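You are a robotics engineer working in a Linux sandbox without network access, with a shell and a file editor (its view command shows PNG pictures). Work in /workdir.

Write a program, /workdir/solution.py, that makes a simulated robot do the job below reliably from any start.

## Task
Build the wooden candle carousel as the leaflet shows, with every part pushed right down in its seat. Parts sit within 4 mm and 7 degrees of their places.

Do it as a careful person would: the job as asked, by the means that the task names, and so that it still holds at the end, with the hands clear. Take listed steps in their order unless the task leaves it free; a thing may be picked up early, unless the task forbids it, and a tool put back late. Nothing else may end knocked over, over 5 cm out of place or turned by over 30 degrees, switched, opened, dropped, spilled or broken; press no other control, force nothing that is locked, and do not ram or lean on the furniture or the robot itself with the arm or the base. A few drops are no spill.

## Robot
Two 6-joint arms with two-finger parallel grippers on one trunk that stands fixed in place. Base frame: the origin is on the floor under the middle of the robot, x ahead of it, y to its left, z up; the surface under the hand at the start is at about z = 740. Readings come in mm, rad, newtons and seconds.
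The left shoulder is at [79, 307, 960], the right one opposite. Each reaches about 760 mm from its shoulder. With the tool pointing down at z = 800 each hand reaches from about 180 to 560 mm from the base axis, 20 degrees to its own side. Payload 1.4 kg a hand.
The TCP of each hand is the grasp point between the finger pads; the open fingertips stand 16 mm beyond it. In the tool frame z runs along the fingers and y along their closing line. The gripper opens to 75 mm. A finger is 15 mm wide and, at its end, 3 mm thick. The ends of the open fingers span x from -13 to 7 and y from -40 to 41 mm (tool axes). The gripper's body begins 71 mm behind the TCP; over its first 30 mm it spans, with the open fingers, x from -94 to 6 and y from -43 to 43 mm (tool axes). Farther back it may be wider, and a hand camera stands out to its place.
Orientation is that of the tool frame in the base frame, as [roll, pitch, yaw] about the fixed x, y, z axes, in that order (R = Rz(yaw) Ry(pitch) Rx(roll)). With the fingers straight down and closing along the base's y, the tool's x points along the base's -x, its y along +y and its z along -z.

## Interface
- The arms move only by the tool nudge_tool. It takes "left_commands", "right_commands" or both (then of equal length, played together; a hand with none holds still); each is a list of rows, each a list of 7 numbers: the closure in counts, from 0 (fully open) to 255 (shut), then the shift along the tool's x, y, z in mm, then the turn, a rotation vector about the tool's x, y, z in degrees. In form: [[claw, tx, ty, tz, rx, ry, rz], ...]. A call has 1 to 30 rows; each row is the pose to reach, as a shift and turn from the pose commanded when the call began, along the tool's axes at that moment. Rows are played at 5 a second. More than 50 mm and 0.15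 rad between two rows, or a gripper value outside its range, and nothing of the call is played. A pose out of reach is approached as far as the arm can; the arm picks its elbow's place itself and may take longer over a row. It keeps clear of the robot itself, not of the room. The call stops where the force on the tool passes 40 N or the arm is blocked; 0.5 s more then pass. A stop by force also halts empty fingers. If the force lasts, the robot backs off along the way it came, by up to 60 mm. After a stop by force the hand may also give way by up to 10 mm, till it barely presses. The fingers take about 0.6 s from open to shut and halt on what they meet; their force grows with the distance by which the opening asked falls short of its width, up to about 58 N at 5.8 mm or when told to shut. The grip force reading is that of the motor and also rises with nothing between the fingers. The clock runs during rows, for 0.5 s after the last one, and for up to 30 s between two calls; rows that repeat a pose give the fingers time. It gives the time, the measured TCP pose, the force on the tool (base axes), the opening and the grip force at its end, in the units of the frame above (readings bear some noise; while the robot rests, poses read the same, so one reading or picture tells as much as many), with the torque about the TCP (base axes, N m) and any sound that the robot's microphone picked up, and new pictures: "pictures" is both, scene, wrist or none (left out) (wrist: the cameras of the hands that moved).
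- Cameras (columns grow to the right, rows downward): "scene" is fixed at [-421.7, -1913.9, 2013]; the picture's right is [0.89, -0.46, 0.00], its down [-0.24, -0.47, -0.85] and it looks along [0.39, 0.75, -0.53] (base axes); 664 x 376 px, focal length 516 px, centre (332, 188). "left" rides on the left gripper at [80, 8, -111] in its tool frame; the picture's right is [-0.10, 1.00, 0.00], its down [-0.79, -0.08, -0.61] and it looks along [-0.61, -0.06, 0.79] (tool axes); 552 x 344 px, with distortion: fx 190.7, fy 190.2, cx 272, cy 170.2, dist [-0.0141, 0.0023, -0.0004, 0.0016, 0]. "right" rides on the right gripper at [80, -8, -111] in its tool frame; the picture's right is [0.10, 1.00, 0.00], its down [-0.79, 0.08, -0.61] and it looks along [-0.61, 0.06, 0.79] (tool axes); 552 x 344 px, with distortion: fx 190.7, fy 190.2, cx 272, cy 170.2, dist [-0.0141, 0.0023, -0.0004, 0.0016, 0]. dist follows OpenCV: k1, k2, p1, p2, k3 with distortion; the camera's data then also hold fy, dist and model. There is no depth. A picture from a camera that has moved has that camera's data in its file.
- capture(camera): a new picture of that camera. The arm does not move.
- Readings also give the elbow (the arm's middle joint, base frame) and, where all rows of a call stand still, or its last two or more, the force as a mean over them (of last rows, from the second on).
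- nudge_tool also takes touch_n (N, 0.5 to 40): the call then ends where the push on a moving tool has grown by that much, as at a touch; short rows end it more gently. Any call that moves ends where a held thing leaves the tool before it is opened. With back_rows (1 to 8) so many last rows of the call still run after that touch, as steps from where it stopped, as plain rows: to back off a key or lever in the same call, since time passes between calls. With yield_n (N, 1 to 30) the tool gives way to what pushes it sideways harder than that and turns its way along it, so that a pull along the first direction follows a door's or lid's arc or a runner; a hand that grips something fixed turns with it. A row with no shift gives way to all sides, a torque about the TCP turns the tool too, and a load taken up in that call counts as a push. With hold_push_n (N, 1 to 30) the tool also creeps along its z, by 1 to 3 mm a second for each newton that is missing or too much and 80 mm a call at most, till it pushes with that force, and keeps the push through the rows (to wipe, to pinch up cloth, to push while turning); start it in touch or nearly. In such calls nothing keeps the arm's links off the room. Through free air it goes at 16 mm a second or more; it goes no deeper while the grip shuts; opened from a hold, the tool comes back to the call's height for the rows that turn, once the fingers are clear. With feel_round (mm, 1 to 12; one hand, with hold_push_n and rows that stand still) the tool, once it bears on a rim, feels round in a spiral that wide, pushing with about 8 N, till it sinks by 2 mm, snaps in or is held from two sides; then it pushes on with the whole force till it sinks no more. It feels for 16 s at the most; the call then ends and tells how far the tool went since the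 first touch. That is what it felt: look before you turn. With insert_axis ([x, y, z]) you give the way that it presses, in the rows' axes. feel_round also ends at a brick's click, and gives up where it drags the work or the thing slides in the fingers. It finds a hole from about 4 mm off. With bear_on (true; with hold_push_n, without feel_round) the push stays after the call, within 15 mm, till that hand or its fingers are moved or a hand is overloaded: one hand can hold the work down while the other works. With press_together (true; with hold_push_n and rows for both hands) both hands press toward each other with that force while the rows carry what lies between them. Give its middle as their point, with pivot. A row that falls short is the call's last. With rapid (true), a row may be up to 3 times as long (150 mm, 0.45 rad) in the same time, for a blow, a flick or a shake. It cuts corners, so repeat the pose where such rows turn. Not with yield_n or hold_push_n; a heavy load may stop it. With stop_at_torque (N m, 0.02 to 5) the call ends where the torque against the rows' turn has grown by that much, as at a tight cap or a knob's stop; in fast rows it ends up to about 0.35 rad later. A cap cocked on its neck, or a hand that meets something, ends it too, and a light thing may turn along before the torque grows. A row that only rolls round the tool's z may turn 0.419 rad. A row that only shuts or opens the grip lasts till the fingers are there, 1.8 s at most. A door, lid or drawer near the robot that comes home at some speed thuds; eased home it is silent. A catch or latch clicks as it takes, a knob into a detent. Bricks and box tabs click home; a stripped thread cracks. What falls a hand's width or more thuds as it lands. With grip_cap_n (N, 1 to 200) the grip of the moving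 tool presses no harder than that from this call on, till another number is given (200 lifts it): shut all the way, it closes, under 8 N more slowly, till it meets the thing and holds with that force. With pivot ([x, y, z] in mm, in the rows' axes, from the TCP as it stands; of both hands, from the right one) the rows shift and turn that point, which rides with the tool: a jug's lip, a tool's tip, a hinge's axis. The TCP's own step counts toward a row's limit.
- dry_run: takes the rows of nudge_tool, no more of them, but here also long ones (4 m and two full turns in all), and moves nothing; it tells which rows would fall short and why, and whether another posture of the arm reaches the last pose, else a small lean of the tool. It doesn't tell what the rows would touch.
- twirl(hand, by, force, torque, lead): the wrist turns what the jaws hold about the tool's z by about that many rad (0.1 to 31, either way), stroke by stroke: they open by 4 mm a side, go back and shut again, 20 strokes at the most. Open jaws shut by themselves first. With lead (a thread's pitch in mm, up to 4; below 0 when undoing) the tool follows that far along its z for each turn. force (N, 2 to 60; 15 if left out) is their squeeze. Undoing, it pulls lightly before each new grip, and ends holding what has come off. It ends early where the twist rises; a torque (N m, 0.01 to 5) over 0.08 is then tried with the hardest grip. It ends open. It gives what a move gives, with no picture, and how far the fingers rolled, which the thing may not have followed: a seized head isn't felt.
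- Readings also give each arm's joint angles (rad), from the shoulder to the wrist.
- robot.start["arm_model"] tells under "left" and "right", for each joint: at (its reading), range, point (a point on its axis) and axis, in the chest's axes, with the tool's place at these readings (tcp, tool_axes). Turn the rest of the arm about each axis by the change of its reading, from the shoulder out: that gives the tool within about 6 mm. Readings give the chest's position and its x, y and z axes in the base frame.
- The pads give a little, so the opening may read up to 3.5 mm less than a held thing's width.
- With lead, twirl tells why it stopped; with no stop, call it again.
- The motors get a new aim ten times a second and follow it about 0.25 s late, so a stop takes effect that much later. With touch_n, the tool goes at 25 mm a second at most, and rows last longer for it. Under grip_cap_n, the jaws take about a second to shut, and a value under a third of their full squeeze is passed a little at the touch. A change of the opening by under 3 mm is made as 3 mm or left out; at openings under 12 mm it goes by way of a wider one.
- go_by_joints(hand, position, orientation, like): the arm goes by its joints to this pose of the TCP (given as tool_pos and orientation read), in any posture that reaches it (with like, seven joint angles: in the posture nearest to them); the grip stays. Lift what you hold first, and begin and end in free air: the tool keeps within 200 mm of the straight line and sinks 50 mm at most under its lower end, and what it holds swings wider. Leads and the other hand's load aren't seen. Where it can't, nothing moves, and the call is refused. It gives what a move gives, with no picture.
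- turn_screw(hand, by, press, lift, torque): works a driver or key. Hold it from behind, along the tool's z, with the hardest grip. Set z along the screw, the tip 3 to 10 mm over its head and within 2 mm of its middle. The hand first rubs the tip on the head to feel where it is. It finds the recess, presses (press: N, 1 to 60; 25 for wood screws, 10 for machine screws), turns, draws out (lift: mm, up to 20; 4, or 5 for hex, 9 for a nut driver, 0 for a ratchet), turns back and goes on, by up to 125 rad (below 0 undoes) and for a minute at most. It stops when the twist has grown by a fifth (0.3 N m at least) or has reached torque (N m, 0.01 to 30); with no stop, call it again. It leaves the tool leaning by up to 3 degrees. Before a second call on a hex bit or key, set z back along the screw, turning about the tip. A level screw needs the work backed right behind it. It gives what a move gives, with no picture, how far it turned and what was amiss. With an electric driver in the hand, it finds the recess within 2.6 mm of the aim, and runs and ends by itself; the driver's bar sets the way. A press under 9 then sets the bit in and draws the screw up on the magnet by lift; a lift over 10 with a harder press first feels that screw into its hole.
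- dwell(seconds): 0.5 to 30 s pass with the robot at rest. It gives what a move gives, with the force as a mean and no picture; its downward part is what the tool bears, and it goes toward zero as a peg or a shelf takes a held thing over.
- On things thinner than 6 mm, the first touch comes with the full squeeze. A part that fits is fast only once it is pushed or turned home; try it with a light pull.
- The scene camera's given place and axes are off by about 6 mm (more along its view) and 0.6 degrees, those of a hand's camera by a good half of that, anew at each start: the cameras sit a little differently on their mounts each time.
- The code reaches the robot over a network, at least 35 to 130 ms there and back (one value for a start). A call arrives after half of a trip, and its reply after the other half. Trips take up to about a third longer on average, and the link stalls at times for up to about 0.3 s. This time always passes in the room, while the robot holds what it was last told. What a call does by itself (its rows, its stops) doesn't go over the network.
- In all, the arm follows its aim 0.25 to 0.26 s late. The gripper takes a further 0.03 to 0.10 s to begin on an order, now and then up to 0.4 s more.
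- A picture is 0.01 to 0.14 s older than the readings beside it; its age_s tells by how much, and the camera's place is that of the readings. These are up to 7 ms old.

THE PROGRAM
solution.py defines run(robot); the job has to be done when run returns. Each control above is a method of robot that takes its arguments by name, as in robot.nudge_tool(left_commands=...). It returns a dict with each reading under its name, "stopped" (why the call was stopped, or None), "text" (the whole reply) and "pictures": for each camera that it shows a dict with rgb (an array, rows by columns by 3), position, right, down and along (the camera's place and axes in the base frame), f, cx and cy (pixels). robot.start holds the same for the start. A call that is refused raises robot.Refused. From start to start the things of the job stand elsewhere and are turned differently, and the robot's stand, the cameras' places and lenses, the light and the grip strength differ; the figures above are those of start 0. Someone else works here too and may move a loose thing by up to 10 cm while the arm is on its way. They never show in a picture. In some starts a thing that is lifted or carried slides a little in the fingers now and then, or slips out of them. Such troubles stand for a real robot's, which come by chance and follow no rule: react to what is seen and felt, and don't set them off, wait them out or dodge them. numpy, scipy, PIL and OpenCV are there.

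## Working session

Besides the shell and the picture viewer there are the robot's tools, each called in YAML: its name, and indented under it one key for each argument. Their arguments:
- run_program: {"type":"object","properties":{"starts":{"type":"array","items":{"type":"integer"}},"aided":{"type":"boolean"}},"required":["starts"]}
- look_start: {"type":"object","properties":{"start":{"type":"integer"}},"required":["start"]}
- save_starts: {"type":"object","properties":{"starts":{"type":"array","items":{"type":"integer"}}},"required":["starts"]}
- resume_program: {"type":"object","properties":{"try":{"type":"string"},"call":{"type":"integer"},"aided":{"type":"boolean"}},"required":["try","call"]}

Start 0 reads:
time: 0.0
left_tool_pos: [294.0, 410.4, 960.0]
left_orientation: [3.14, -0.009, -3.14]
left_force: [-0.5, 0.1, -0.4]
left_torque: [-0.01, 0.01, 0.01]
left_grip_width: 75.1
left_grasp_force: 0.0
left_joint angles: [-0.375, 0.113, 0.0, 1.787, 1.25, 1.576, -0.374]
left_elbow: [106.1, 318.1, 1222.2]
right_tool_pos: [313.8, -238.4, 1009.6]
right_orientation: [3.129, 0.005, -3.141]
right_force: [-0.2, -0.1, -0.1]
right_torque: [-0.01, 0.01, 0.0]
right_grip_width: 75.1
right_grasp_force: 0.1
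right_joint angles: [0.199, 0.12, 0.0, 1.578, 1.435, 1.56, 0.197]
right_elbow: [111.1, -290.1, 1222.0]
chest position: [-0.2, 0.1, 959.9]
chest axes: [[1.0, 0.0, 0.0], [0.0, 1.0, 0.0], [0.0, 0.0, 1.0]]
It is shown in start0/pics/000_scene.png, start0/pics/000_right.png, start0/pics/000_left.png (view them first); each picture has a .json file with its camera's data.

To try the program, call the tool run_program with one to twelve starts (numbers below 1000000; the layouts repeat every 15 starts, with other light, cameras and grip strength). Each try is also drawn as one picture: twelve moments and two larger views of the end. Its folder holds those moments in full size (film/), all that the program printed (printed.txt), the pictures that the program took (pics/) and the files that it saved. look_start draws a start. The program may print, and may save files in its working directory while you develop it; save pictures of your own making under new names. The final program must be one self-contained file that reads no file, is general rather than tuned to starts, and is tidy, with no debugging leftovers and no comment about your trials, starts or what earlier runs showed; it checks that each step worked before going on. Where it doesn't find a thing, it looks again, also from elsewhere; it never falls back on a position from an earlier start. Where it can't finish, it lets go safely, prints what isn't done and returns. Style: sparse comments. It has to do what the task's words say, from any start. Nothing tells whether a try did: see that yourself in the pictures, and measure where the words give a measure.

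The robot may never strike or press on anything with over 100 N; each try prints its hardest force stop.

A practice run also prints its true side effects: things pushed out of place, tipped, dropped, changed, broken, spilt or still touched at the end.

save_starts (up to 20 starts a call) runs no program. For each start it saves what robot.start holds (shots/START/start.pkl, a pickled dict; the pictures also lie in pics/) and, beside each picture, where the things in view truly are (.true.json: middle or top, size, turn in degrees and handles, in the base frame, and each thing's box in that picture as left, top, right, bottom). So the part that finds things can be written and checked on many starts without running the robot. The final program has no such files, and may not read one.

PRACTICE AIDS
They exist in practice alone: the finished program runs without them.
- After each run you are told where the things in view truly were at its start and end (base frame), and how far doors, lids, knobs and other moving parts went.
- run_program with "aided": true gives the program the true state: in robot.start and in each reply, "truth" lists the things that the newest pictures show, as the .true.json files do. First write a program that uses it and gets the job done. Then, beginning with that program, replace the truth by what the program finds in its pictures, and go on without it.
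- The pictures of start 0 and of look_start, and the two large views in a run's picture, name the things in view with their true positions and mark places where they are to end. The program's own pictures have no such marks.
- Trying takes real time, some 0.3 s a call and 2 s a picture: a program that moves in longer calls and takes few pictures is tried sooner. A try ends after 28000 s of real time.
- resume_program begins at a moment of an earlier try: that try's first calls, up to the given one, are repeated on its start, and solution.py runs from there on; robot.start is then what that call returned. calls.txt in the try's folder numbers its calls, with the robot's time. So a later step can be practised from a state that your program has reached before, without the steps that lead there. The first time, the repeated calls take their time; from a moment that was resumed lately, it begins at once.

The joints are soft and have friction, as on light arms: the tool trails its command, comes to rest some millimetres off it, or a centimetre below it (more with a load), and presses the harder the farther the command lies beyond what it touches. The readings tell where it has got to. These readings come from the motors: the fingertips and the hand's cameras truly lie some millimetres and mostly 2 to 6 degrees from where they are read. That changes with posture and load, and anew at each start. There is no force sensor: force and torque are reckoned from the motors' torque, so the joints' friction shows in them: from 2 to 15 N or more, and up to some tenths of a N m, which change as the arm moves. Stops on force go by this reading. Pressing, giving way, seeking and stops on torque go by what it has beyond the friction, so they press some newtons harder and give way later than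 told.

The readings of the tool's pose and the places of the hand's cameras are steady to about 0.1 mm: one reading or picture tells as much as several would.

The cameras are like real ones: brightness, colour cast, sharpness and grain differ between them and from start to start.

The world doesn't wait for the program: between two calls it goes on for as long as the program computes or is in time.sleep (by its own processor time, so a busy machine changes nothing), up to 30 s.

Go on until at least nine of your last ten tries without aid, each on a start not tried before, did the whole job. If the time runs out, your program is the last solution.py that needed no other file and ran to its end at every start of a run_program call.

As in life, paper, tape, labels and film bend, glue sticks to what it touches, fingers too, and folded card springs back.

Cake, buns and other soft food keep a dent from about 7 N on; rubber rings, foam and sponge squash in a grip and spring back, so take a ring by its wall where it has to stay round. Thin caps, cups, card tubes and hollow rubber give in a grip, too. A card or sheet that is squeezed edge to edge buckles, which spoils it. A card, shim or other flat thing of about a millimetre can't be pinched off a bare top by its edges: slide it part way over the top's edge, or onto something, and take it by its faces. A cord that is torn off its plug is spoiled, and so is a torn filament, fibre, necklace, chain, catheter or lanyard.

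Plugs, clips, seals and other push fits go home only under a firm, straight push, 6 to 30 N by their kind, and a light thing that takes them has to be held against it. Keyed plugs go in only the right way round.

```bash
cd /workdir; ls -laR . | head -50; cat start0/pics/*.json; nproc; free -g; python3 -c "import cv2, scipy, numpy; print(cv2.__version__, scipy.__version__, numpy.__version__)"
```

```text
.:
total 16
drwxr-xr-x  4 agent agent 4096 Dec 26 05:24 .
drwxr-xr-x 22 root  root  4096 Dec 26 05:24 ..
drwxr-xr-x  2 agent agent 4096 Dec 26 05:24 pics
drwxr-xr-x  3 agent agent 4096 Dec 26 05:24 start0

./pics:
total 8
drwxr-xr-x 2 agent agent 4096 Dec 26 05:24 .
drwxr-xr-x 4 agent agent 4096 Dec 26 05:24 ..

./start0:
total 12
drwxr-xr-x 3 agent agent 4096 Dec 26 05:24 .
drwxr-xr-x 4 agent agent 4096 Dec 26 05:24 ..
drwxr-xr-x 2 agent agent 4096 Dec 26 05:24 pics

./start0/pics:
total 904
drwxr-xr-x 2 agent agent   4096 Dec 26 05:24 .
drwxr-xr-x 3 agent agent   4096 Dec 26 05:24 ..
-rw-r--r-- 1 agent agent    276 Jan  1  1970 000_left.json
-rw-r--r-- 1 agent agent 235058 Jan  1  1970 000_left.png
-rw-r--r-- 1 agent agent    274 Jan  1  1970 000_right.json
-rw-r--r-- 1 agent agent 302558 Jan  1  1970 000_right.png
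-rw-r--r-- 1 agent agent    198 Jan  1  1970 000_scene.json
-rw-r--r-- 1 agent agent 361678 Jan  1  1970 000_scene.png
{"position": [214.3, 418.6, 1071.7], "right": [0.0946, 0.9955, 0.0014], "down": [0.7924, -0.0762, 0.6052], "along": [0.6025, -0.0562, -0.7961], "f": 190.7, "cx": 272.0, "cy": 170.2, "fy": 190.2, "dist": [-0.0141, 0.0023, -0.0004, 0.0016, 0], "model": "radial", "age_s": 0.013}{"position": [234.5, -248.0, 1120.1], "right": [-0.0987, 0.995, 0.0115], "down": [0.7837, 0.0706, 0.6171], "along": [0.6132, 0.0699, -0.7868], "f": 190.7, "cx": 272.0, "cy": 170.2, "fy": 190.2, "dist": [-0.0141, 0.0023, -0.0004, 0.0016, 0], "model": "radial", "age_s": 0.03}{"position": [-421.7, -1913.9, 2013.0], "right": [0.887, -0.4618, 0.0], "down": [-0.2427, -0.4662, -0.8507], "along": [0.3929, 0.7546, -0.5256], "f": 516.5, "cx": 332.0, "cy": 188.0, "age_s": 0.045}2
               total        used        free      shared  buff/cache   available
Mem:               3           0           3           0           0           3
Swap:              0           0           0
4.12.0 1.16.1 2.3.5
```

View /workdir/start0/pics/000_scene.png

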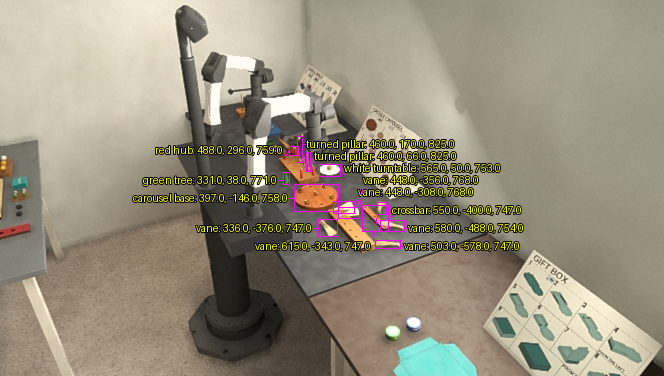

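View /workdir/start0/pics/000_right.png

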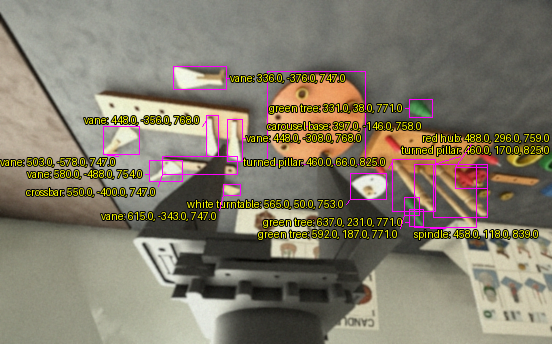

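View /workdir/start0/pics/000_left.png

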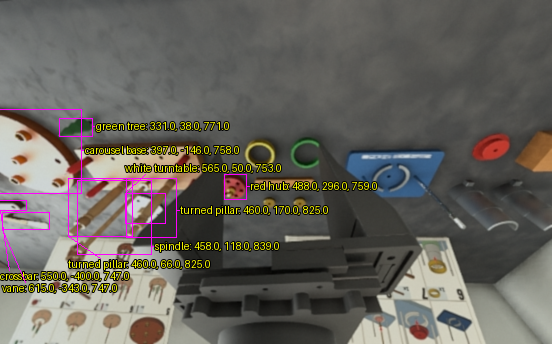

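save_starts:
  starts: [0,1,2,3,4,5,6,7,8,9,10,11,12,13,14]

```text
shots/0: start.pkl, pics/000_scene.true.json, pics/000_right.true.json, pics/000_left.true.json
shots/1: start.pkl, pics/000_scene.true.json, pics/000_right.true.json, pics/000_left.true.json
shots/2: start.pkl, pics/000_scene.true.json, pics/000_right.true.json, pics/000_left.true.json
shots/3: start.pkl, pics/000_scene.true.json, pics/000_right.true.json, pics/000_left.true.json
shots/4: start.pkl, pics/000_scene.true.json, pics/000_right.true.json, pics/000_left.true.json
shots/5: start.pkl, pics/000_scene.true.json, pics/000_right.true.json, pics/000_left.true.json
shots/6: start.pkl, pics/000_scene.true.json, pics/000_right.true.json, pics/000_left.true.json
shots/7: start.pkl, pics/000_scene.true.json, pics/000_right.true.json, pics/000_left.true.json
shots/8: start.pkl, pics/000_scene.true.json, pics/000_right.true.json, pics/000_left.true.json
shots/9: start.pkl, pics/000_scene.true.json, pics/000_right.true.json, pics/000_left.true.json
shots/10: start.pkl, pics/000_scene.true.json, pics/000_right.true.json, pics/000_left.true.json
shots/11: start.pkl, pics/000_scene.true.json, pics/000_right.true.json, pics/000_left.true.json
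shots/12: start.pkl, pics/000_scene.true.json, pics/000_right.true.json, pics/000_left.true.json
shots/13: start.pkl, pics/000_scene.true.json, pics/000_right.true.json, pics/000_left.true.json
shots/14: start.pkl, pics/000_scene.true.json, pics/000_right.true.json, pics/000_left.true.json
```

look_start:
  start: 1

```text
time: 0.0
left_tool_pos: [290.7, 411.5, 959.3]
left_orientation: [3.124, -0.021, -3.136]
left_force: [-0.6, -0.8, 0.0]
left_torque: [0.05, -0.01, 0.01]
left_grip_width: 74.9
left_grasp_force: 0.0
left_joint angles: [-0.374, 0.108, 0.0, 1.798, 1.248, 1.595, -0.368]
left_elbow: [105.1, 318.0, 1222.0]
right_tool_pos: [276.2, -188.1, 1022.1]
right_orientation: [3.128, 0.007, 3.141]
right_force: [0.7, 0.2, -1.3]
right_torque: [0.03, 0.01, -0.01]
right_grip_width: 74.9
right_grasp_force: 0.3
right_joint angles: [0.4, 0.042, 0.0, 1.614, 1.473, 1.56, 0.4]
right_elbow: [89.1, -287.9, 1224.0]
chest position: [-0.1, 0.0, 960.0]
chest axes: [[1.0, 0.0, 0.0], [0.0, 1.0, 0.0], [0.0, 0.0, 1.0]]
pictures: runs/002_start1/pics/000_scene.png, runs/002_start1/pics/000_right.png, runs/002_start1/pics/000_left.png
```

```bash
cd /workdir; ls -R shots/0 runs; cat shots/0/pics/000_scene.true.json; echo; python3 -c "
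import pickle
d=pickle.load(open('shots/0/start.pkl','rb'))
for k,v in d.items():
    if k=='pictures':
        for c,p in v.items(): print(c,{a:(b if a!='rgb' else b.shape) for a,b in p.items()})
    else: print(k,':',v)
"
```

```text
runs:
002_start1

runs/002_start1:
pics

runs/002_start1/pics:
000_left.json
000_left.png
000_right.json
000_right.png
000_scene.json
000_scene.png

shots/0:
pics
start.pkl

shots/0/pics:
000_left.json
000_left.png
000_left.true.json
000_right.json
000_right.png
000_right.true.json
000_scene.json
000_scene.png
000_scene.true.json
{"time_s": 0.0, "things": [{"name": "carousel base", "centre": [397.0, -146.0, 758.0], "size": [196.0, 196.0, 36.0], "yaw": 84.0, "tilt": 0, "foot_top_z": [740.0, 776.0], "box": [294, 184, 338, 211]}, {"name": "spindle", "centre": [458.0, 118.0, 839.0], "size": [18.0, 18.0, 189.0], "yaw": -90.0, "tilt": 1, "foot_top_z": [744.0, 933.0]}, {"name": "white turntable", "centre": [565.0, 50.0, 753.0], "size": [100.0, 100.0, 27.0], "yaw": -87.0, "tilt": 0, "foot_top_z": [740.0, 767.0], "box": [319, 164, 340, 176]}, {"name": "green tree", "centre": [637.0, 231.0, 771.0], "size": [26.0, 26.0, 62.0], "yaw": -64.0, "tilt": 0, "foot_top_z": [740.0, 803.0]}, {"name": "green tree", "centre": [592.0, 187.0, 771.0], "size": [26.0, 26.0, 62.0], "yaw": -2.0, "tilt": 0, "foot_top_z": [740.0, 803.0]}, {"name": "green tree", "centre": [331.0, 38.0, 771.0], "size": [26.0, 26.0, 62.0], "yaw": 51.0, "tilt": 0, "foot_top_z": [740.0, 803.0], "box": [283, 172, 289, 184]}, {"name": "turned pillar", "centre": [460.0, 170.0, 825.0], "size": [18.0, 18.0, 151.0], "yaw": -90.0, "tilt": 0, "foot_top_z": [750.0, 901.0], "box": [297, 136, 302, 162]}, {"name": "turned pillar", "centre": [460.0, 66.0, 825.0], "size": [18.0, 18.0, 151.0], "yaw": -90.0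, "tilt": 0, "foot_top_z": [750.0, 901.0], "box": [306, 152, 310, 171]}, {"name": "crossbar", "centre": [550.0, -400.0, 747.0], "size": [184.0, 24.0, 14.0], "yaw": -90.0, "tilt": 0, "foot_top_z": [740.0, 754.0], "box": [362, 205, 388, 231]}, {"name": "red hub", "centre": [488.0, 296.0, 759.0], "size": [58.0, 58.0, 39.0], "yaw": 165.0, "tilt": 0, "foot_top_z": [740.0, 779.0], "box": [289, 146, 298, 155]}, {"name": "vane", "centre": [448.0, -308.0, 768.0], "size": [94.0, 36.0, 33.0], "yaw": 0.0, "tilt": 0, "foot_top_z": [752.0, 785.0], "box": [333, 201, 354, 213]}, {"name": "vane", "centre": [448.0, -356.0, 768.0], "size": [94.0, 36.0, 33.0], "yaw": 0.0, "tilt": 0, "foot_top_z": [752.0, 785.0], "box": [338, 207, 359, 218]}, {"name": "vane", "centre": [336.0, -376.0, 747.0], "size": [94.0, 36.0, 33.0], "yaw": -82.0, "tilt": 32, "foot_top_z": [714.0, 780.0], "box": [318, 219, 337, 236]}, {"name": "vane", "centre": [503.0, -578.0, 747.0], "size": [94.0, 36.0, 33.0], "yaw": 131.0, "tilt": 32, "foot_top_z": [714.0, 780.0], "box": [375, 240, 400, 248]}, {"name": "vane", "centre": [615.0, -343.0, 747.0], "size": [94.0, 36.0, 33.0], "yaw": 49.0, "tilt": 32, "foot_top_z": [714.0, 780.0], "box": [377, 202, 386, 214]}, {"name": "vane", "centre": [580.0, -488.0, 754.0], "size": [94.0, 36.0, 33.0], "yaw": 126.0, "tilt": 30, "foot_top_z": [728.0, 779.0], "box": [380, 220, 404, 231]}]}
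stopped : None
text : time: 0.0
left_tool_pos: [294.0, 410.4, 960.0]
left_orientation: [3.14, -0.009, -3.14]
left_force: [-0.5, 0.1, -0.4]
left_torque: [-0.01, 0.01, 0.01]
left_grip_width: 75.1
left_grasp_force: 0.0
left_joint angles: [-0.375, 0.113, 0.0, 1.787, 1.25, 1.576, -0.374]
left_elbow: [106.1, 318.1, 1222.2]
right_tool_pos: [313.8, -238.4, 1009.6]
right_orientation: [3.129, 0.005, -3.141]
right_force: [-0.2, -0.1, -0.1]
right_torque: [-0.01, 0.01, 0.0]
right_grip_width: 75.1
right_grasp_force: 0.1
right_joint angles: [0.199, 0.12, 0.0, 1.578, 1.435, 1.56, 0.197]
right_elbow: [111.1, -290.1, 1222.0]
chest position: [-0.2, 0.1, 959.9]
chest axes: [[1.0, 0.0, 0.0], [0.0, 1.0, 0.0], [0.0, 0.0, 1.0]]
time : 0.0
left_tool_pos : [294.0, 410.4, 960.0]
left_orientation : [3.14, -0.009, -3.14]
left_force : [-0.5, 0.1, -0.4]
left_torque : [-0.01, 0.01, 0.01]
left_grip_width : 75.1
left_grasp_force : 0.0
left_joint angles : [-0.375, 0.113, 0.0, 1.787, 1.25, 1.576, -0.374]
left_elbow : [106.1, 318.1, 1222.2]
right_tool_pos : [313.8, -238.4, 1009.6]
right_orientation : [3.129, 0.005, -3.141]
right_force : [-0.2, -0.1, -0.1]
right_torque : [-0.01, 0.01, 0.0]
right_grip_width : 75.1
right_grasp_force : 0.1
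right_joint angles : [0.199, 0.12, 0.0, 1.578, 1.435, 1.56, 0.197]
right_elbow : [111.1, -290.1, 1222.0]
chest position : [-0.2, 0.1, 959.9]
chest axes : [[1.0, 0.0, 0.0], [0.0, 1.0, 0.0], [0.0, 0.0, 1.0]]
scene {'position': array([ -421.7, -1913.9,  2013. ]), 'right': array([ 0.887 , -0.4618,  0.    ]), 'down': array([-0.2427, -0.4662, -0.8507]), 'along': array([ 0.3929,  0.7546, -0.5256]), 'f': 516.5, 'cx': 332.0, 'cy': 188.0, 'age_s': 0.045, 'rgb': (376, 664, 3)}
right {'position': array([ 234.5, -248. , 1120.1]), 'right': array([-0.0987,  0.995 ,  0.0115]), 'down': array([0.7837, 0.0706, 0.6171]), 'along': array([ 0.6132,  0.0699, -0.7868]), 'f': 190.7, 'cx': 272.0, 'cy': 170.2, 'fy': 190.2, 'dist': array([-0.0141,  0.0023, -0.0004,  0.0016,  0.    ]), 'model': 'radial', 'age_s': 0.03, 'rgb': (344, 552, 3)}
left {'position': array([ 214.3,  418.6, 1071.7]), 'right': array([0.0946, 0.9955, 0.0014]), 'down': array([ 0.7924, -0.0762,  0.6052]), 'along': array([ 0.6025, -0.0562, -0.7961]), 'f': 190.7, 'cx': 272.0, 'cy': 170.2, 'fy': 190.2, 'dist': array([-0.0141,  0.0023, -0.0004,  0.0016,  0.    ]), 'model': 'radial', 'age_s': 0.013, 'rgb': (344, 552, 3)}
arm_model : {'left': {'at': [-0.37559, 0.11292, 0.0, 1.78652, 1.25, 1.57568, -0.37298], 'range': [[-2.58309, 3.01942], [-1.53589, 2.05949], [0.0, 0.0], [0.03491, 3.05433], [-1.53589, 1.53589], [0.03491, 3.10669], [-2.05949, 2.05949]], 'point': [[60.0, 300.0, -40.9], [78.6, 307.3, 0.0], [78.6, 307.3, 0.0], [106.3, 318.2, 262.3], [340.0, 410.4, 240.0], [376.2, 424.7, 165.7], [339.2, 410.3, 130.7]], 'axis': [[0.0, 0.0, -1.0], [-0.3668, 0.9303, 0.0], [0.0, 0.0, 0.0], [-0.3668, 0.9303, 0.0], [-0.3668, 0.9303, 0.0], [0.9303, 0.3668, -0.0079], [0.0091, -0.0017, 1.0]], 'slides': [False, False, False, False, False, False, False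], 'tcp': [294.0, 410.4, 0.1], 'tool_axes': [[-1.0, -0.0026, 0.0091], [-0.0026, 1.0, 0.0017], [-0.0091, 0.0017, -1.0]]}, 'right': {'at': [0.19827, 0.12078, 0.0, 1.57865, 1.43536, 1.56032, 0.19775], 'range': [[-2.58309, 3.01942], [-1.53589, 2.05949], [0.0, 0.0], [0.03491, 3.05433], [-1.53589, 1.53589], [0.03491, 3.10669], [-2.05949, 2.05949]], 'point': [[60.0, -300.0, -40.9], [79.6, -296.0, 0.0], [79.6, -296.0, 0.0], [110.8, -289.8, 262.1], [356.5, -240.4, 290.2], [395.8, -232.5, 216.5], [357.2, -239.9, 180.9]], 'axis': [[0.0, 0.0, 1.0], [-0.197, 0.9804, 0.0], [0.0, 0.0, 0.0], [-0.197, 0.9804, 0.0], [-0.197, 0.9804, 0.0], [-0.9804, -0.197, -0.0069], [0.0048, 0.0116, -0.9999]], 'slides': [False, False, False, False, False, False, False], 'tcp': [313.8, -238.4, 49.7], 'tool_axes': [[-1.0, -0.0005, -0.0048], [-0.0005, 0.9999, 0.0116], [0.0048, 0.0116, -0.9999]]}}
```

View /workdir/runs/002_start1/pics/000_scene.png

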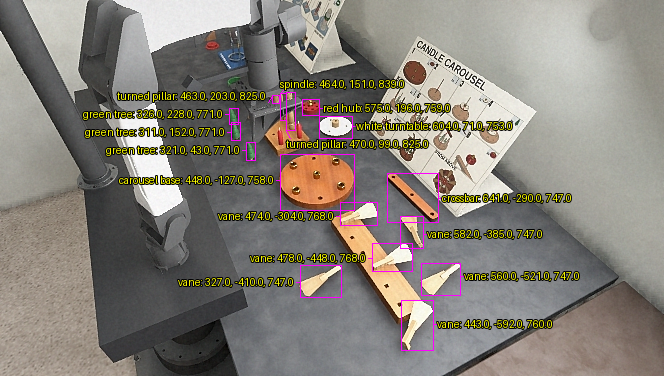

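```bash
cd /workdir; mkdir -p v; python3 -c "
import pickle, numpy as np, cv2
ims=[]
for s in range(15):
    d=pickle.load(open(f'shots/{s}/start.pkl','rb'))
    p=d['pictures']['scene']
    print(s,p['position'],p['f'],p['rgb'].shape, d['left_tool_pos'], d['right_tool_pos'], d['pictures']['right']['f'], d['pictures']['right']['rgb'].shape, d['chest position'])
    im=cv2.resize(p['rgb'][...,::-1],(664,376)).copy()
    cv2.putText(im,str(s),(5,25),0,1,(0,0,255),2)
    ims.append(im)
ims.append(ims[0]*0)
cv2.imwrite('v/a.png',np.vstack([np.hstack(ims[i*2:i*2+2]) for i in range(4)]))
cv2.imwrite('v/b.png',np.vstack([np.hstack(ims[i*2:i*2+2]) for i in range(4,8)]))
"
python3 - <<'E'
import json,glob
for s in range(15):
    T={}
    for c in ['scene','left','right']:
        for t in json.load(open(f'/workdir/shots/{s}/pics/000_{c}.true.json'))['things']:
            T[(t['name'],tuple(t['centre']))]=t
    print('---',s,len(T))
    for k in sorted(T):
        t=T[k]; print('  ',t['name'],[int(x) for x in t['centre']],int(t['yaw']),t['tilt'],[int(x) for x in t['size']] if s<3 else '', [k for k in t if k not in('name','centre','size','yaw','tilt','foot_top_z','box')] or '',end=';')
    print()
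E
```

```text
0 [ -421.7 -1913.9  2013. ] 516.5 (376, 664, 3) [294.0, 410.4, 960.0] [313.8, -238.4, 1009.6] 190.7 (344, 552, 3) [-0.2, 0.1, 959.9]
1 [ 135.4 -878.5 1509.8] 416.4 (376, 664, 3) [290.7, 411.5, 959.3] [276.2, -188.1, 1022.1] 190.7 (344, 552, 3) [-0.1, 0.0, 960.0]
2 [  57.5 -849.9 1926.1] 516.5 (376, 664, 3) [290.4, 420.5, 987.5] [331.5, -214.1, 988.8] 190.7 (344, 552, 3) [0.1, -0.1, 959.8]
3 [   23.5 -1046.7  1621.1] 516.5 (376, 664, 3) [301.2, 152.1, 1026.2] [303.3, -137.8, 1016.3] 190.7 (344, 552, 3) [-0.1, -0.1, 960.0]
4 [ 137.3  324.8 1736.8] 367.0 (376, 664, 3) [310.8, 366.5, 980.2] [308.5, -389.1, 961.2] 190.7 (344, 552, 3) [-0.2, -0.0, 960.0]
5 [  46.1 -158.2 2208.9] 516.5 (376, 664, 3) [290.5, 414.7, 956.8] [325.8, -215.1, 961.1] 190.7 (344, 552, 3) [-0.0, -0.1, 960.0]
6 [-255.7  630.5 1412.2] 516.5 (376, 664, 3) [240.8, 484.6, 1007.5] [316.1, -106.0, 961.7] 190.7 (344, 552, 3) [-0.1, -0.1, 960.0]
7 [  61.4  331.6 1758.7] 511.3 (376, 664, 3) [303.9, 382.2, 956.3] [364.4, -294.5, 962.2] 190.7 (344, 552, 3) [-0.0, -0.2, 959.9]
8 [-106.1  981.9 2174.6] 516.5 (376, 664, 3) [300.7, 144.1, 960.6] [312.4, -115.4, 961.2] 190.7 (344, 552, 3) [-0.1, -0.1, 959.9]
9 [   37.4 -1397.4  1846.5] 516.5 (376, 664, 3) [342.0, 196.2, 960.5] [311.0, -126.1, 961.8] 190.7 (344, 552, 3) [0.0, 0.0, 959.9]
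10 [-514.2 -776.8 2075.8] 516.5 (376, 664, 3) [247.3, 479.2, 1010.5] [257.9, -85.7, 996.2] 190.7 (344, 552, 3) [-0.1, -0.2, 960.0]
11 [ 268.9 1074.  1376.9] 385.2 (376, 664, 3) [266.0, 294.9, 995.6] [271.5, -7.7, 960.7] 190.7 (344, 552, 3) [-0.1, 0.3, 960.1]
12 [  66.2 -293.6 1891.4] 516.5 (376, 664, 3) [304.3, 386.6, 958.1] [284.4, -273.3, 1027.0] 190.7 (344, 552, 3) [-0.0, -0.2, 959.9]
13 [  51.6  390.7 1687.8] 366.0 (376, 664, 3) [285.3, 429.1, 958.2] [297.9, -150.9, 1017.7] 190.7 (344, 552, 3) [-0.0, 0.1, 959.9]
14 [  54.6  392.9 1709.9] 363.4 (376, 664, 3) [287.7, 419.8, 958.4] [226.0, -501.7, 959.0] 190.7 (344, 552, 3) [-0.1, 0.1, 960.1]
--- 0 16
   carousel base [397, -146, 758] 84 0 [196, 196, 36] ;   crossbar [550, -400, 747] -90 0 [184, 24, 14] ;   green tree [331, 38, 771] 51 0 [26, 26, 62] ;   green tree [592, 187, 771] -2 0 [26, 26, 62] ;   green tree [637, 231, 771] -64 0 [26, 26, 62] ;   red hub [488, 296, 759] 165 0 [58, 58, 39] ;   spindle [458, 118, 839] -90 1 [18, 18, 189] ;   turned pillar [460, 66, 825] -90 0 [18, 18, 151] ;   turned pillar [460, 170, 825] -90 0 [18, 18, 151] ;   vane [336, -376, 747] -82 32 [94, 36, 33] ;   vane [448, -356, 768] 0 0 [94, 36, 33] ;   vane [448, -308, 768] 0 0 [94, 36, 33] ;   vane [503, -578, 747] 131 32 [94, 36, 33] ;   vane [580, -488, 754] 126 30 [94, 36, 33] ;   vane [615, -343, 747] 49 32 [94, 36, 33] ;   white turntable [565, 50, 753] -87 0 [100, 100, 27] ;
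--- 1 16
   carousel base [448, -127, 758] -108 0 [196, 196, 36] ;   crossbar [641, -290, 747] -85 0 [184, 24, 14] ;   green tree [311, 152, 771] -165 0 [26, 26, 62] ;   green tree [321, 43, 771] -66 0 [26, 26, 62] ;   green tree [326, 228, 771] 155 0 [26, 26, 62] ;   red hub [575, 196, 759] -126 0 [58, 58, 39] ;   spindle [464, 151, 839] -86 1 [18, 18, 189] ;   turned pillar [463, 203, 825] -86 0 [18, 18, 151] ;   turned pillar [470, 99, 825] -86 0 [18, 18, 151] ;   vane [327, -410, 747] -175 32 [94, 36, 33] ;   vane [443, -592, 760] 32 23 [94, 36, 33] ;   vane [474, -304, 768] 1 0 [94, 36, 33] ;   vane [478, -448, 768] 1 0 [94, 36, 33] ;   vane [560, -521, 747] -174 32 [94, 36, 33] ;   vane [582, -385, 747] 69 32 [94, 36, 33] ;   white turntable [604, 71, 753] -180 0 [100, 100, 27] ;
--- 2 16
   carousel base [564, -104, 758] -92 0 [196, 196, 36] ;   crossbar [563, -328, 747] 96 0 [184, 24, 14] ;   green tree [356, -63, 771] 40 0 [26, 26, 62] ;   green tree [406, 281, 771] 94 0 [26, 26, 62] ;   green tree [468, 322, 771] -13 0 [26, 26, 62] ;   red hub [690, 133, 759] 26 0 [58, 58, 39] ;   spindle [508, 168, 839] -90 1 [18, 18, 189] ;   turned pillar [510, 116, 825] -90 0 [18, 18, 151] ;   turned pillar [510, 220, 825] -90 0 [18, 18, 151] ;   vane [373, -418, 751] 165 86 [94, 36, 33] ;   vane [389, -294, 747] 65 32 [94, 36, 33] ;   vane [475, -290, 769] -160 8 [94, 36, 33] ;   vane [546, -496, 747] -148 32 [94, 36, 33] ;   vane [634, -429, 747] -99 32 [94, 36, 33] ;   vane [658, -291, 747] 109 32 [94, 36, 33] ;   white turntable [707, 346, 753] 21 0 [100, 100, 27] ;
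--- 3 16
   carousel base [475, -100, 758] -90 0  ;   crossbar [571, -394, 747] -84 0  ;   green tree [313, 302, 771] 157 0  ;   green tree [352, 174, 771] 43 0  ;   green tree [555, 305, 771] -62 0  ;   red hub [762, 191, 759] 136 0  ;   spindle [461, 157, 839] -92 1  ;   turned pillar [462, 105, 825] -92 0  ;   turned pillar [465, 209, 825] -92 0  ;   vane [317, -34, 747] 113 32  ;   vane [326, -390, 751] 128 86  ;   vane [405, -266, 769] -115 3  ;   vane [503, -299, 747] -102 32  ;   vane [592, -443, 757] 166 8  ;   vane [628, -133, 747] -103 32  ;   white turntable [605, 68, 753] -85 0  ;
--- 4 16
   carousel base [452, -183, 758] 179 0  ;   crossbar [561, -472, 747] -72 0  ;   green tree [349, -8, 771] 135 0  ;   green tree [379, 255, 771] -6 0  ;   green tree [635, -92, 771] -11 0  ;   red hub [633, 168, 759] 47 0  ;   spindle [458, 68, 839] -90 1  ;   turned pillar [460, 16, 825] -90 0  ;   turned pillar [460, 120, 825] -90 0  ;   vane [324, -376, 747] -4 32  ;   vane [364, -499, 751] -105 86  ;   vane [476, -367, 747] -105 33  ;   vane [507, -627, 747] 75 32  ;   vane [572, -457, 753] -170 31  ;   vane [591, -547, 756] 104 0  ;   white turntable [580, 33, 753] 79 0  ;
--- 5 16
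   carousel base [558, -143, 758] -93 0  ;   crossbar [651, -495, 747] -25 0  ;   green tree [434, 296, 771] -93 0  ;   green tree [496, 298, 771] 7 0  ;   green tree [560, 303, 771] -78 0  ;   red hub [699, 280, 759] -108 0  ;   spindle [464, 106, 839] -97 1  ;   turned pillar [460, 54, 825] -97 0  ;   turned pillar [473, 157, 825] -97 0  ;   vane [357, -355, 747] 57 32  ;   vane [410, -568, 769] -74 6  ;   vane [476, -490, 768] -5 0  ;   vane [480, -443, 768] -5 0  ;   vane [558, -586, 747] -19 32  ;   vane [631, -319, 747] 68 32  ;   white turntable [587, 97, 753] -102 0  ;
--- 6 16
   carousel base [525, 50, 758] -90 0  ;   crossbar [296, -258, 747] 119 0  ;   green tree [353, -19, 771] 96 0  ;   green tree [408, 190, 771] 172 0  ;   green tree [600, 442, 771] 91 0  ;   red hub [296, 282, 759] -117 0  ;   spindle [517, 315, 839] -93 1  ;   turned pillar [517, 263, 825] -93 0  ;   turned pillar [522, 367, 825] -93 0  ;   vane [367, -84, 747] -31 32  ;   vane [494, -400, 769] 36 3  ;   vane [604, -391, 751] -126 86  ;   vane [618, -270, 747] 151 32  ;   vane [647, -102, 747] -27 32  ;   vane [665, 25, 747] 75 32  ;   white turntable [636, 277, 753] -106 0  ;
--- 7 16
   carousel base [430, -208, 758] -89 0  ;   crossbar [635, -221, 747] -100 0  ;   green tree [327, 109, 771] -100 0  ;   green tree [354, 194, 771] 179 0  ;   green tree [578, -67, 771] -8 0  ;   red hub [539, 188, 759] 141 0  ;   spindle [458, 68, 839] -90 1  ;   turned pillar [460, 16, 825] -90 0  ;   turned pillar [460, 120, 825] -90 0  ;   vane [321, -527, 747] 138 32  ;   vane [335, -369, 747] 8 32  ;   vane [497, -554, 751] -81 86  ;   vane [504, -386, 747] -141 32  ;   vane [507, -656, 751] -16 86  ;   vane [599, -469, 747] 59 32  ;   white turntable [654, 151, 753] 98 0  ;
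--- 8 16
   carousel base [477, -37, 758] -90 0  ;   crossbar [612, -278, 747] -89 0  ;   green tree [408, 377, 771] 147 0  ;   green tree [457, 375, 771] 130 0  ;   green tree [512, 419, 771] -84 0  ;   red hub [580, 386, 759] 101 0  ;   spindle [459, 207, 839] -89 1  ;   turned pillar [460, 259, 825] -89 0  ;   turned pillar [462, 155, 825] -89 0  ;   vane [397, -359, 747] -115 32  ;   vane [402, -233, 751] -174 86  ;   vane [480, -468, 769] 166 1  ;   vane [594, -447, 747] 46 32  ;   vane [609, -281, 760] 122 68  ;   vane [669, -115, 747] -113 32  ;   white turntable [680, 203, 753] -176 0  ;
--- 9 16
   carousel base [519, 14, 758] -99 0  ;   crossbar [659, -373, 747] -106 0  ;   green tree [307, 65, 771] -138 0  ;   green tree [442, 433, 771] -113 0  ;   green tree [574, 394, 771] -58 0  ;   red hub [642, 294, 759] -123 0  ;   spindle [358, 282, 839] -91 1  ;   turned pillar [359, 230, 825] -91 0  ;   turned pillar [361, 334, 825] -91 0  ;   vane [321, -51, 747] -73 32  ;   vane [346, -275, 747] -120 32  ;   vane [350, -400, 751] 39 86  ;   vane [478, -406, 754] 104 17  ;   vane [595, -165, 747] 107 32  ;   vane [608, -289, 751] 110 86  ;   white turntable [495, 217, 753] -79 0  ;
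--- 10 16
   carousel base [531, 46, 758] -88 0  ;   crossbar [699, -282, 747] 11 0  ;   green tree [371, 324, 771] -60 0  ;   green tree [465, 469, 771] -55 0  ;   green tree [490, 178, 771] 79 0  ;   red hub [672, 506, 759] 89 0  ;   spindle [508, 318, 839] -90 1  ;   turned pillar [510, 266, 825] -90 0  ;   turned pillar [510, 370, 825] -90 0  ;   vane [359, 76, 747] 158 32  ;   vane [377, -294, 747] -174 32  ;   vane [379, -117, 747] 73 32  ;   vane [525, -295, 768] -1 0  ;   vane [591, -370, 751] 164 86  ;   vane [648, -143, 747] 111 32  ;   white turntable [631, 325, 753] -5 0  ;
--- 11 16
   carousel base [475, 200, 758] -90 0  ;   crossbar [638, -42, 747] -91 0  ;   green tree [320, 492, 750] 138 99  ;   green tree [413, 629, 771] -137 0  ;   green tree [637, 253, 771] 128 0  ;   red hub [636, 403, 759] 71 0  ;   spindle [473, 460, 839] -86 1  ;   turned pillar [467, 511, 825] -86 0  ;   turned pillar [475, 408, 825] -86 0  ;   vane [293, 81, 747] 142 32  ;   vane [320, -10, 747] 134 32  ;   vane [419, 62, 768] -176 0  ;   vane [456, -52, 768] 1 0  ;   vane [626, 153, 747] 48 32  ;   vane [640, -114, 761] 129 73  ;   white turntable [269, 619, 753] 81 0  ;
--- 12 16
   carousel base [449, -198, 758] -76 0  ;   crossbar [566, -474, 747] -76 0  ;   green tree [338, 107, 771] -1 0  ;   green tree [496, 212, 771] -11 0  ;   green tree [563, 192, 771] -109 0  ;   red hub [651, 140, 759] 49 0  ;   spindle [475, 65, 839] -89 1  ;   turned pillar [476, 117, 825] -89 0  ;   turned pillar [478, 13, 825] -89 0  ;   vane [340, -575, 751] 37 86  ;   vane [342, -391, 748] 32 44  ;   vane [446, -676, 751] -35 86  ;   vane [544, -407, 761] -15 71  ;   vane [617, -613, 747] -116 32  ;   vane [644, -479, 747] -101 32  ;   white turntable [570, -9, 753] -90 0  ;
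--- 13 16
   carousel base [559, -83, 758] -97 0  ;   crossbar [607, -336, 747] -87 0  ;   green tree [504, 278, 771] 22 0  ;   green tree [541, 347, 771] -25 0  ;   green tree [700, 94, 771] -88 0  ;   red hub [764, 186, 759] -162 0  ;   spindle [429, 171, 839] -106 1  ;   turned pillar [417, 121, 825] -106 0  ;   turned pillar [446, 220, 825] -106 0  ;   vane [371, -341, 747] 45 32  ;   vane [470, -583, 747] -110 32  ;   vane [504, -296, 768] 3 0  ;   vane [512, -488, 768] 3 0  ;   vane [561, -415, 754] -20 32  ;   vane [666, -367, 747] -101 32  ;   white turntable [573, 104, 753] -86 0  ;
--- 14 16
   carousel base [514, -135, 758] -104 0  ;   crossbar [550, -400, 747] -90 0  ;   green tree [328, 200, 771] -76 0  ;   green tree [333, -66, 771] 69 0  ;   green tree [423, 286, 771] -100 0  ;   red hub [705, 182, 759] 144 0  ;   spindle [509, 126, 839] -92 1  ;   turned pillar [509, 74, 825] -92 0  ;   turned pillar [512, 178, 825] -92 0  ;   vane [337, -379, 747] -87 32  ;   vane [349, -504, 751] 61 86  ;   vane [400, -627, 751] 98 86  ;   vane [508, -325, 747] 64 32  ;   vane [561, -527, 747] -47 32  ;   vane [620, -368, 747] 7 32  ;   white turntable [606, 73, 753] 91 0  ;
```

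View /workdir/v/a.png

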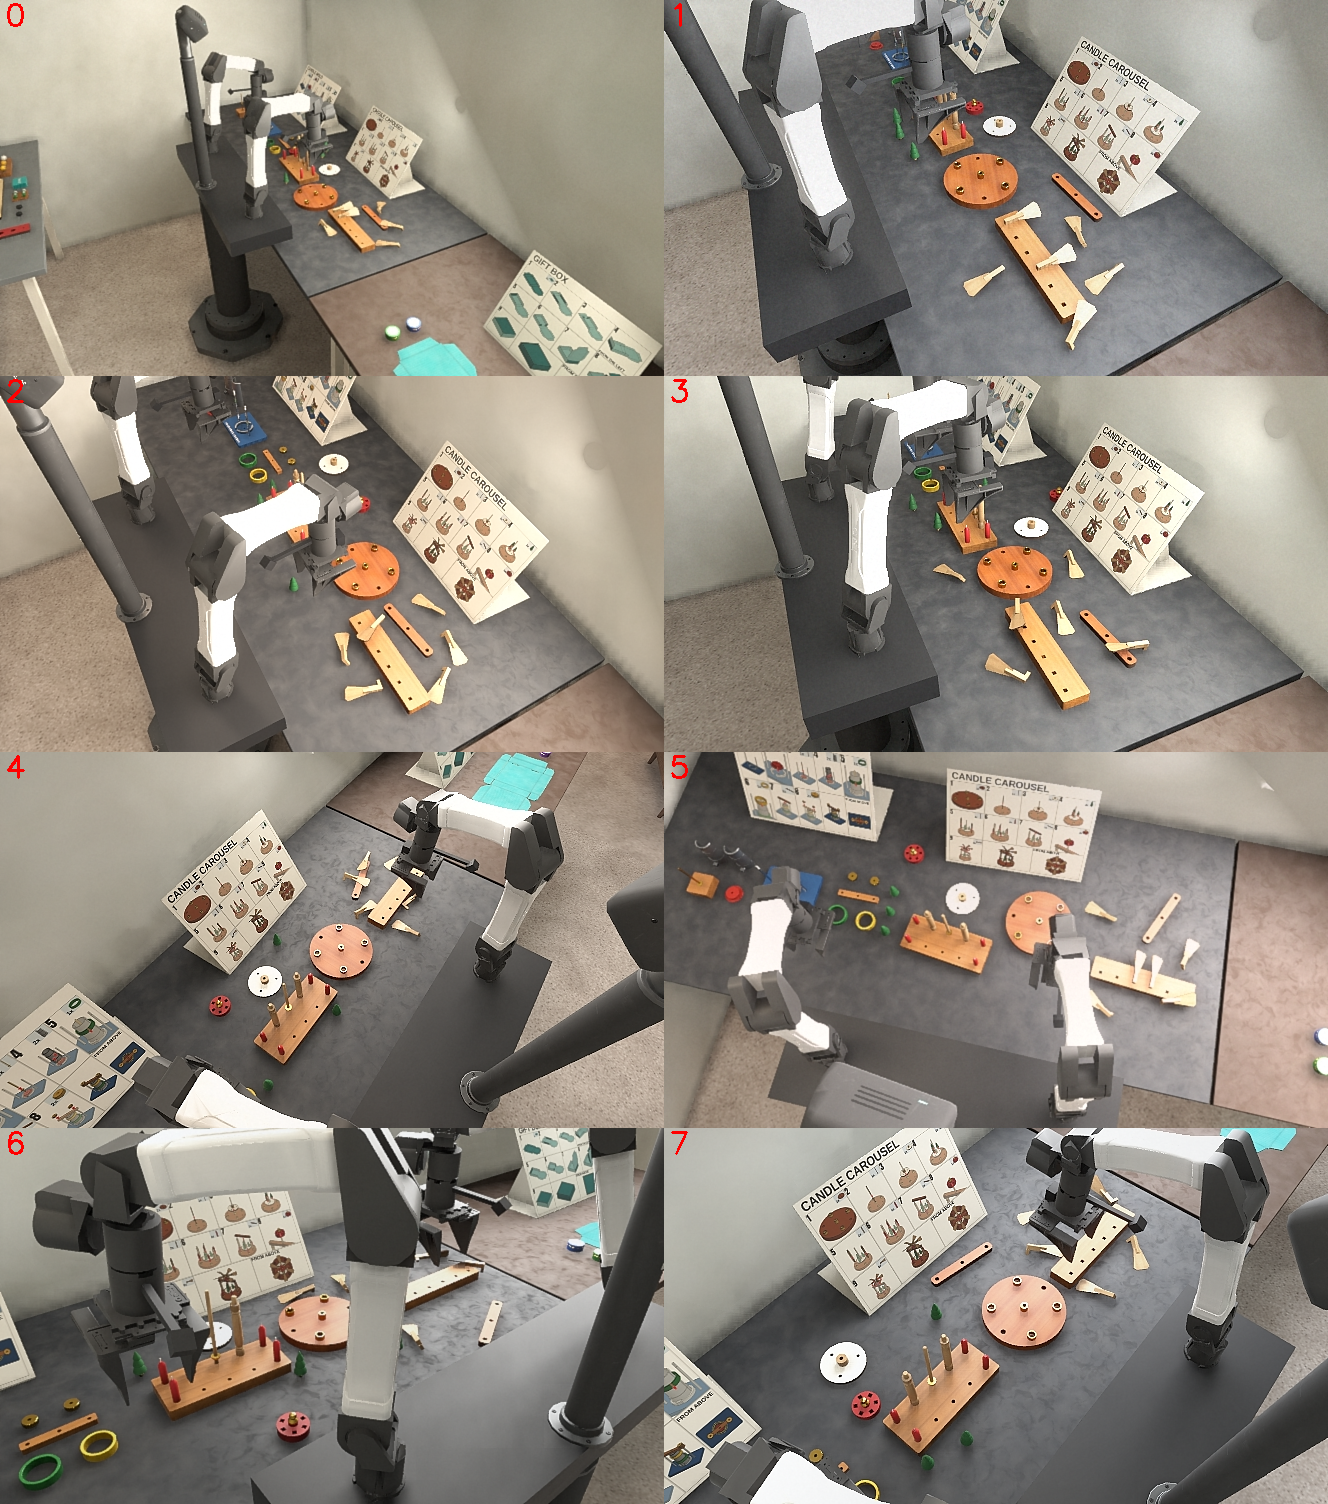

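View /workdir/v/b.png

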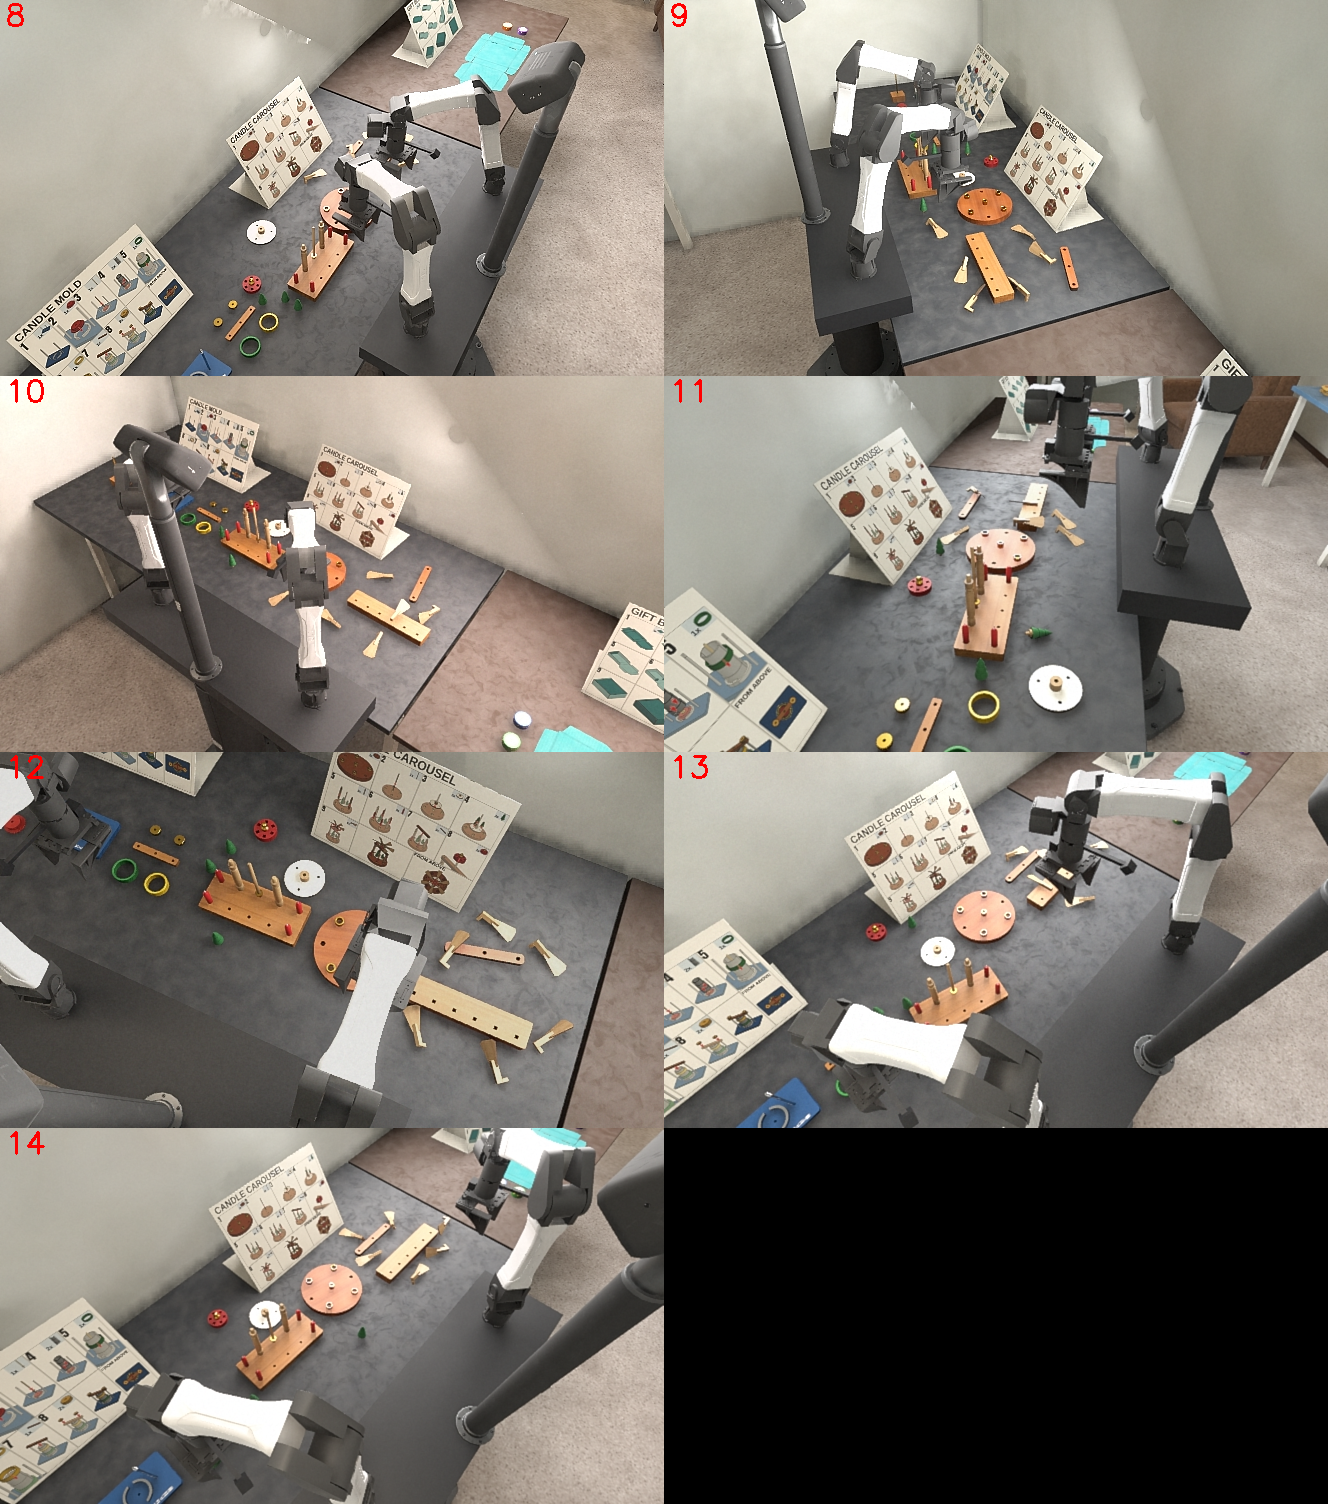

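```bash
cd /workdir; python3 -c "
import pickle, numpy as np, cv2
d=pickle.load(open('shots/12/start.pkl','rb'))
im=d['pictures']['scene']['rgb'][...,::-1]
a=cv2.resize(im[0:170,300:530],None,fx=5,fy=5,interpolation=cv2.INTER_CUBIC)
cv2.imwrite('v/a.png',a)
d=pickle.load(open('shots/7/start.pkl','rb'))
im=d['pictures']['scene']['rgb'][...,::-1]
a=cv2.resize(im[0:376,110:500],None,fx=3.3,fy=3.3,interpolation=cv2.INTER_CUBIC)
cv2.imwrite('v/b.png',a)
"
```

```text
(no output)
```

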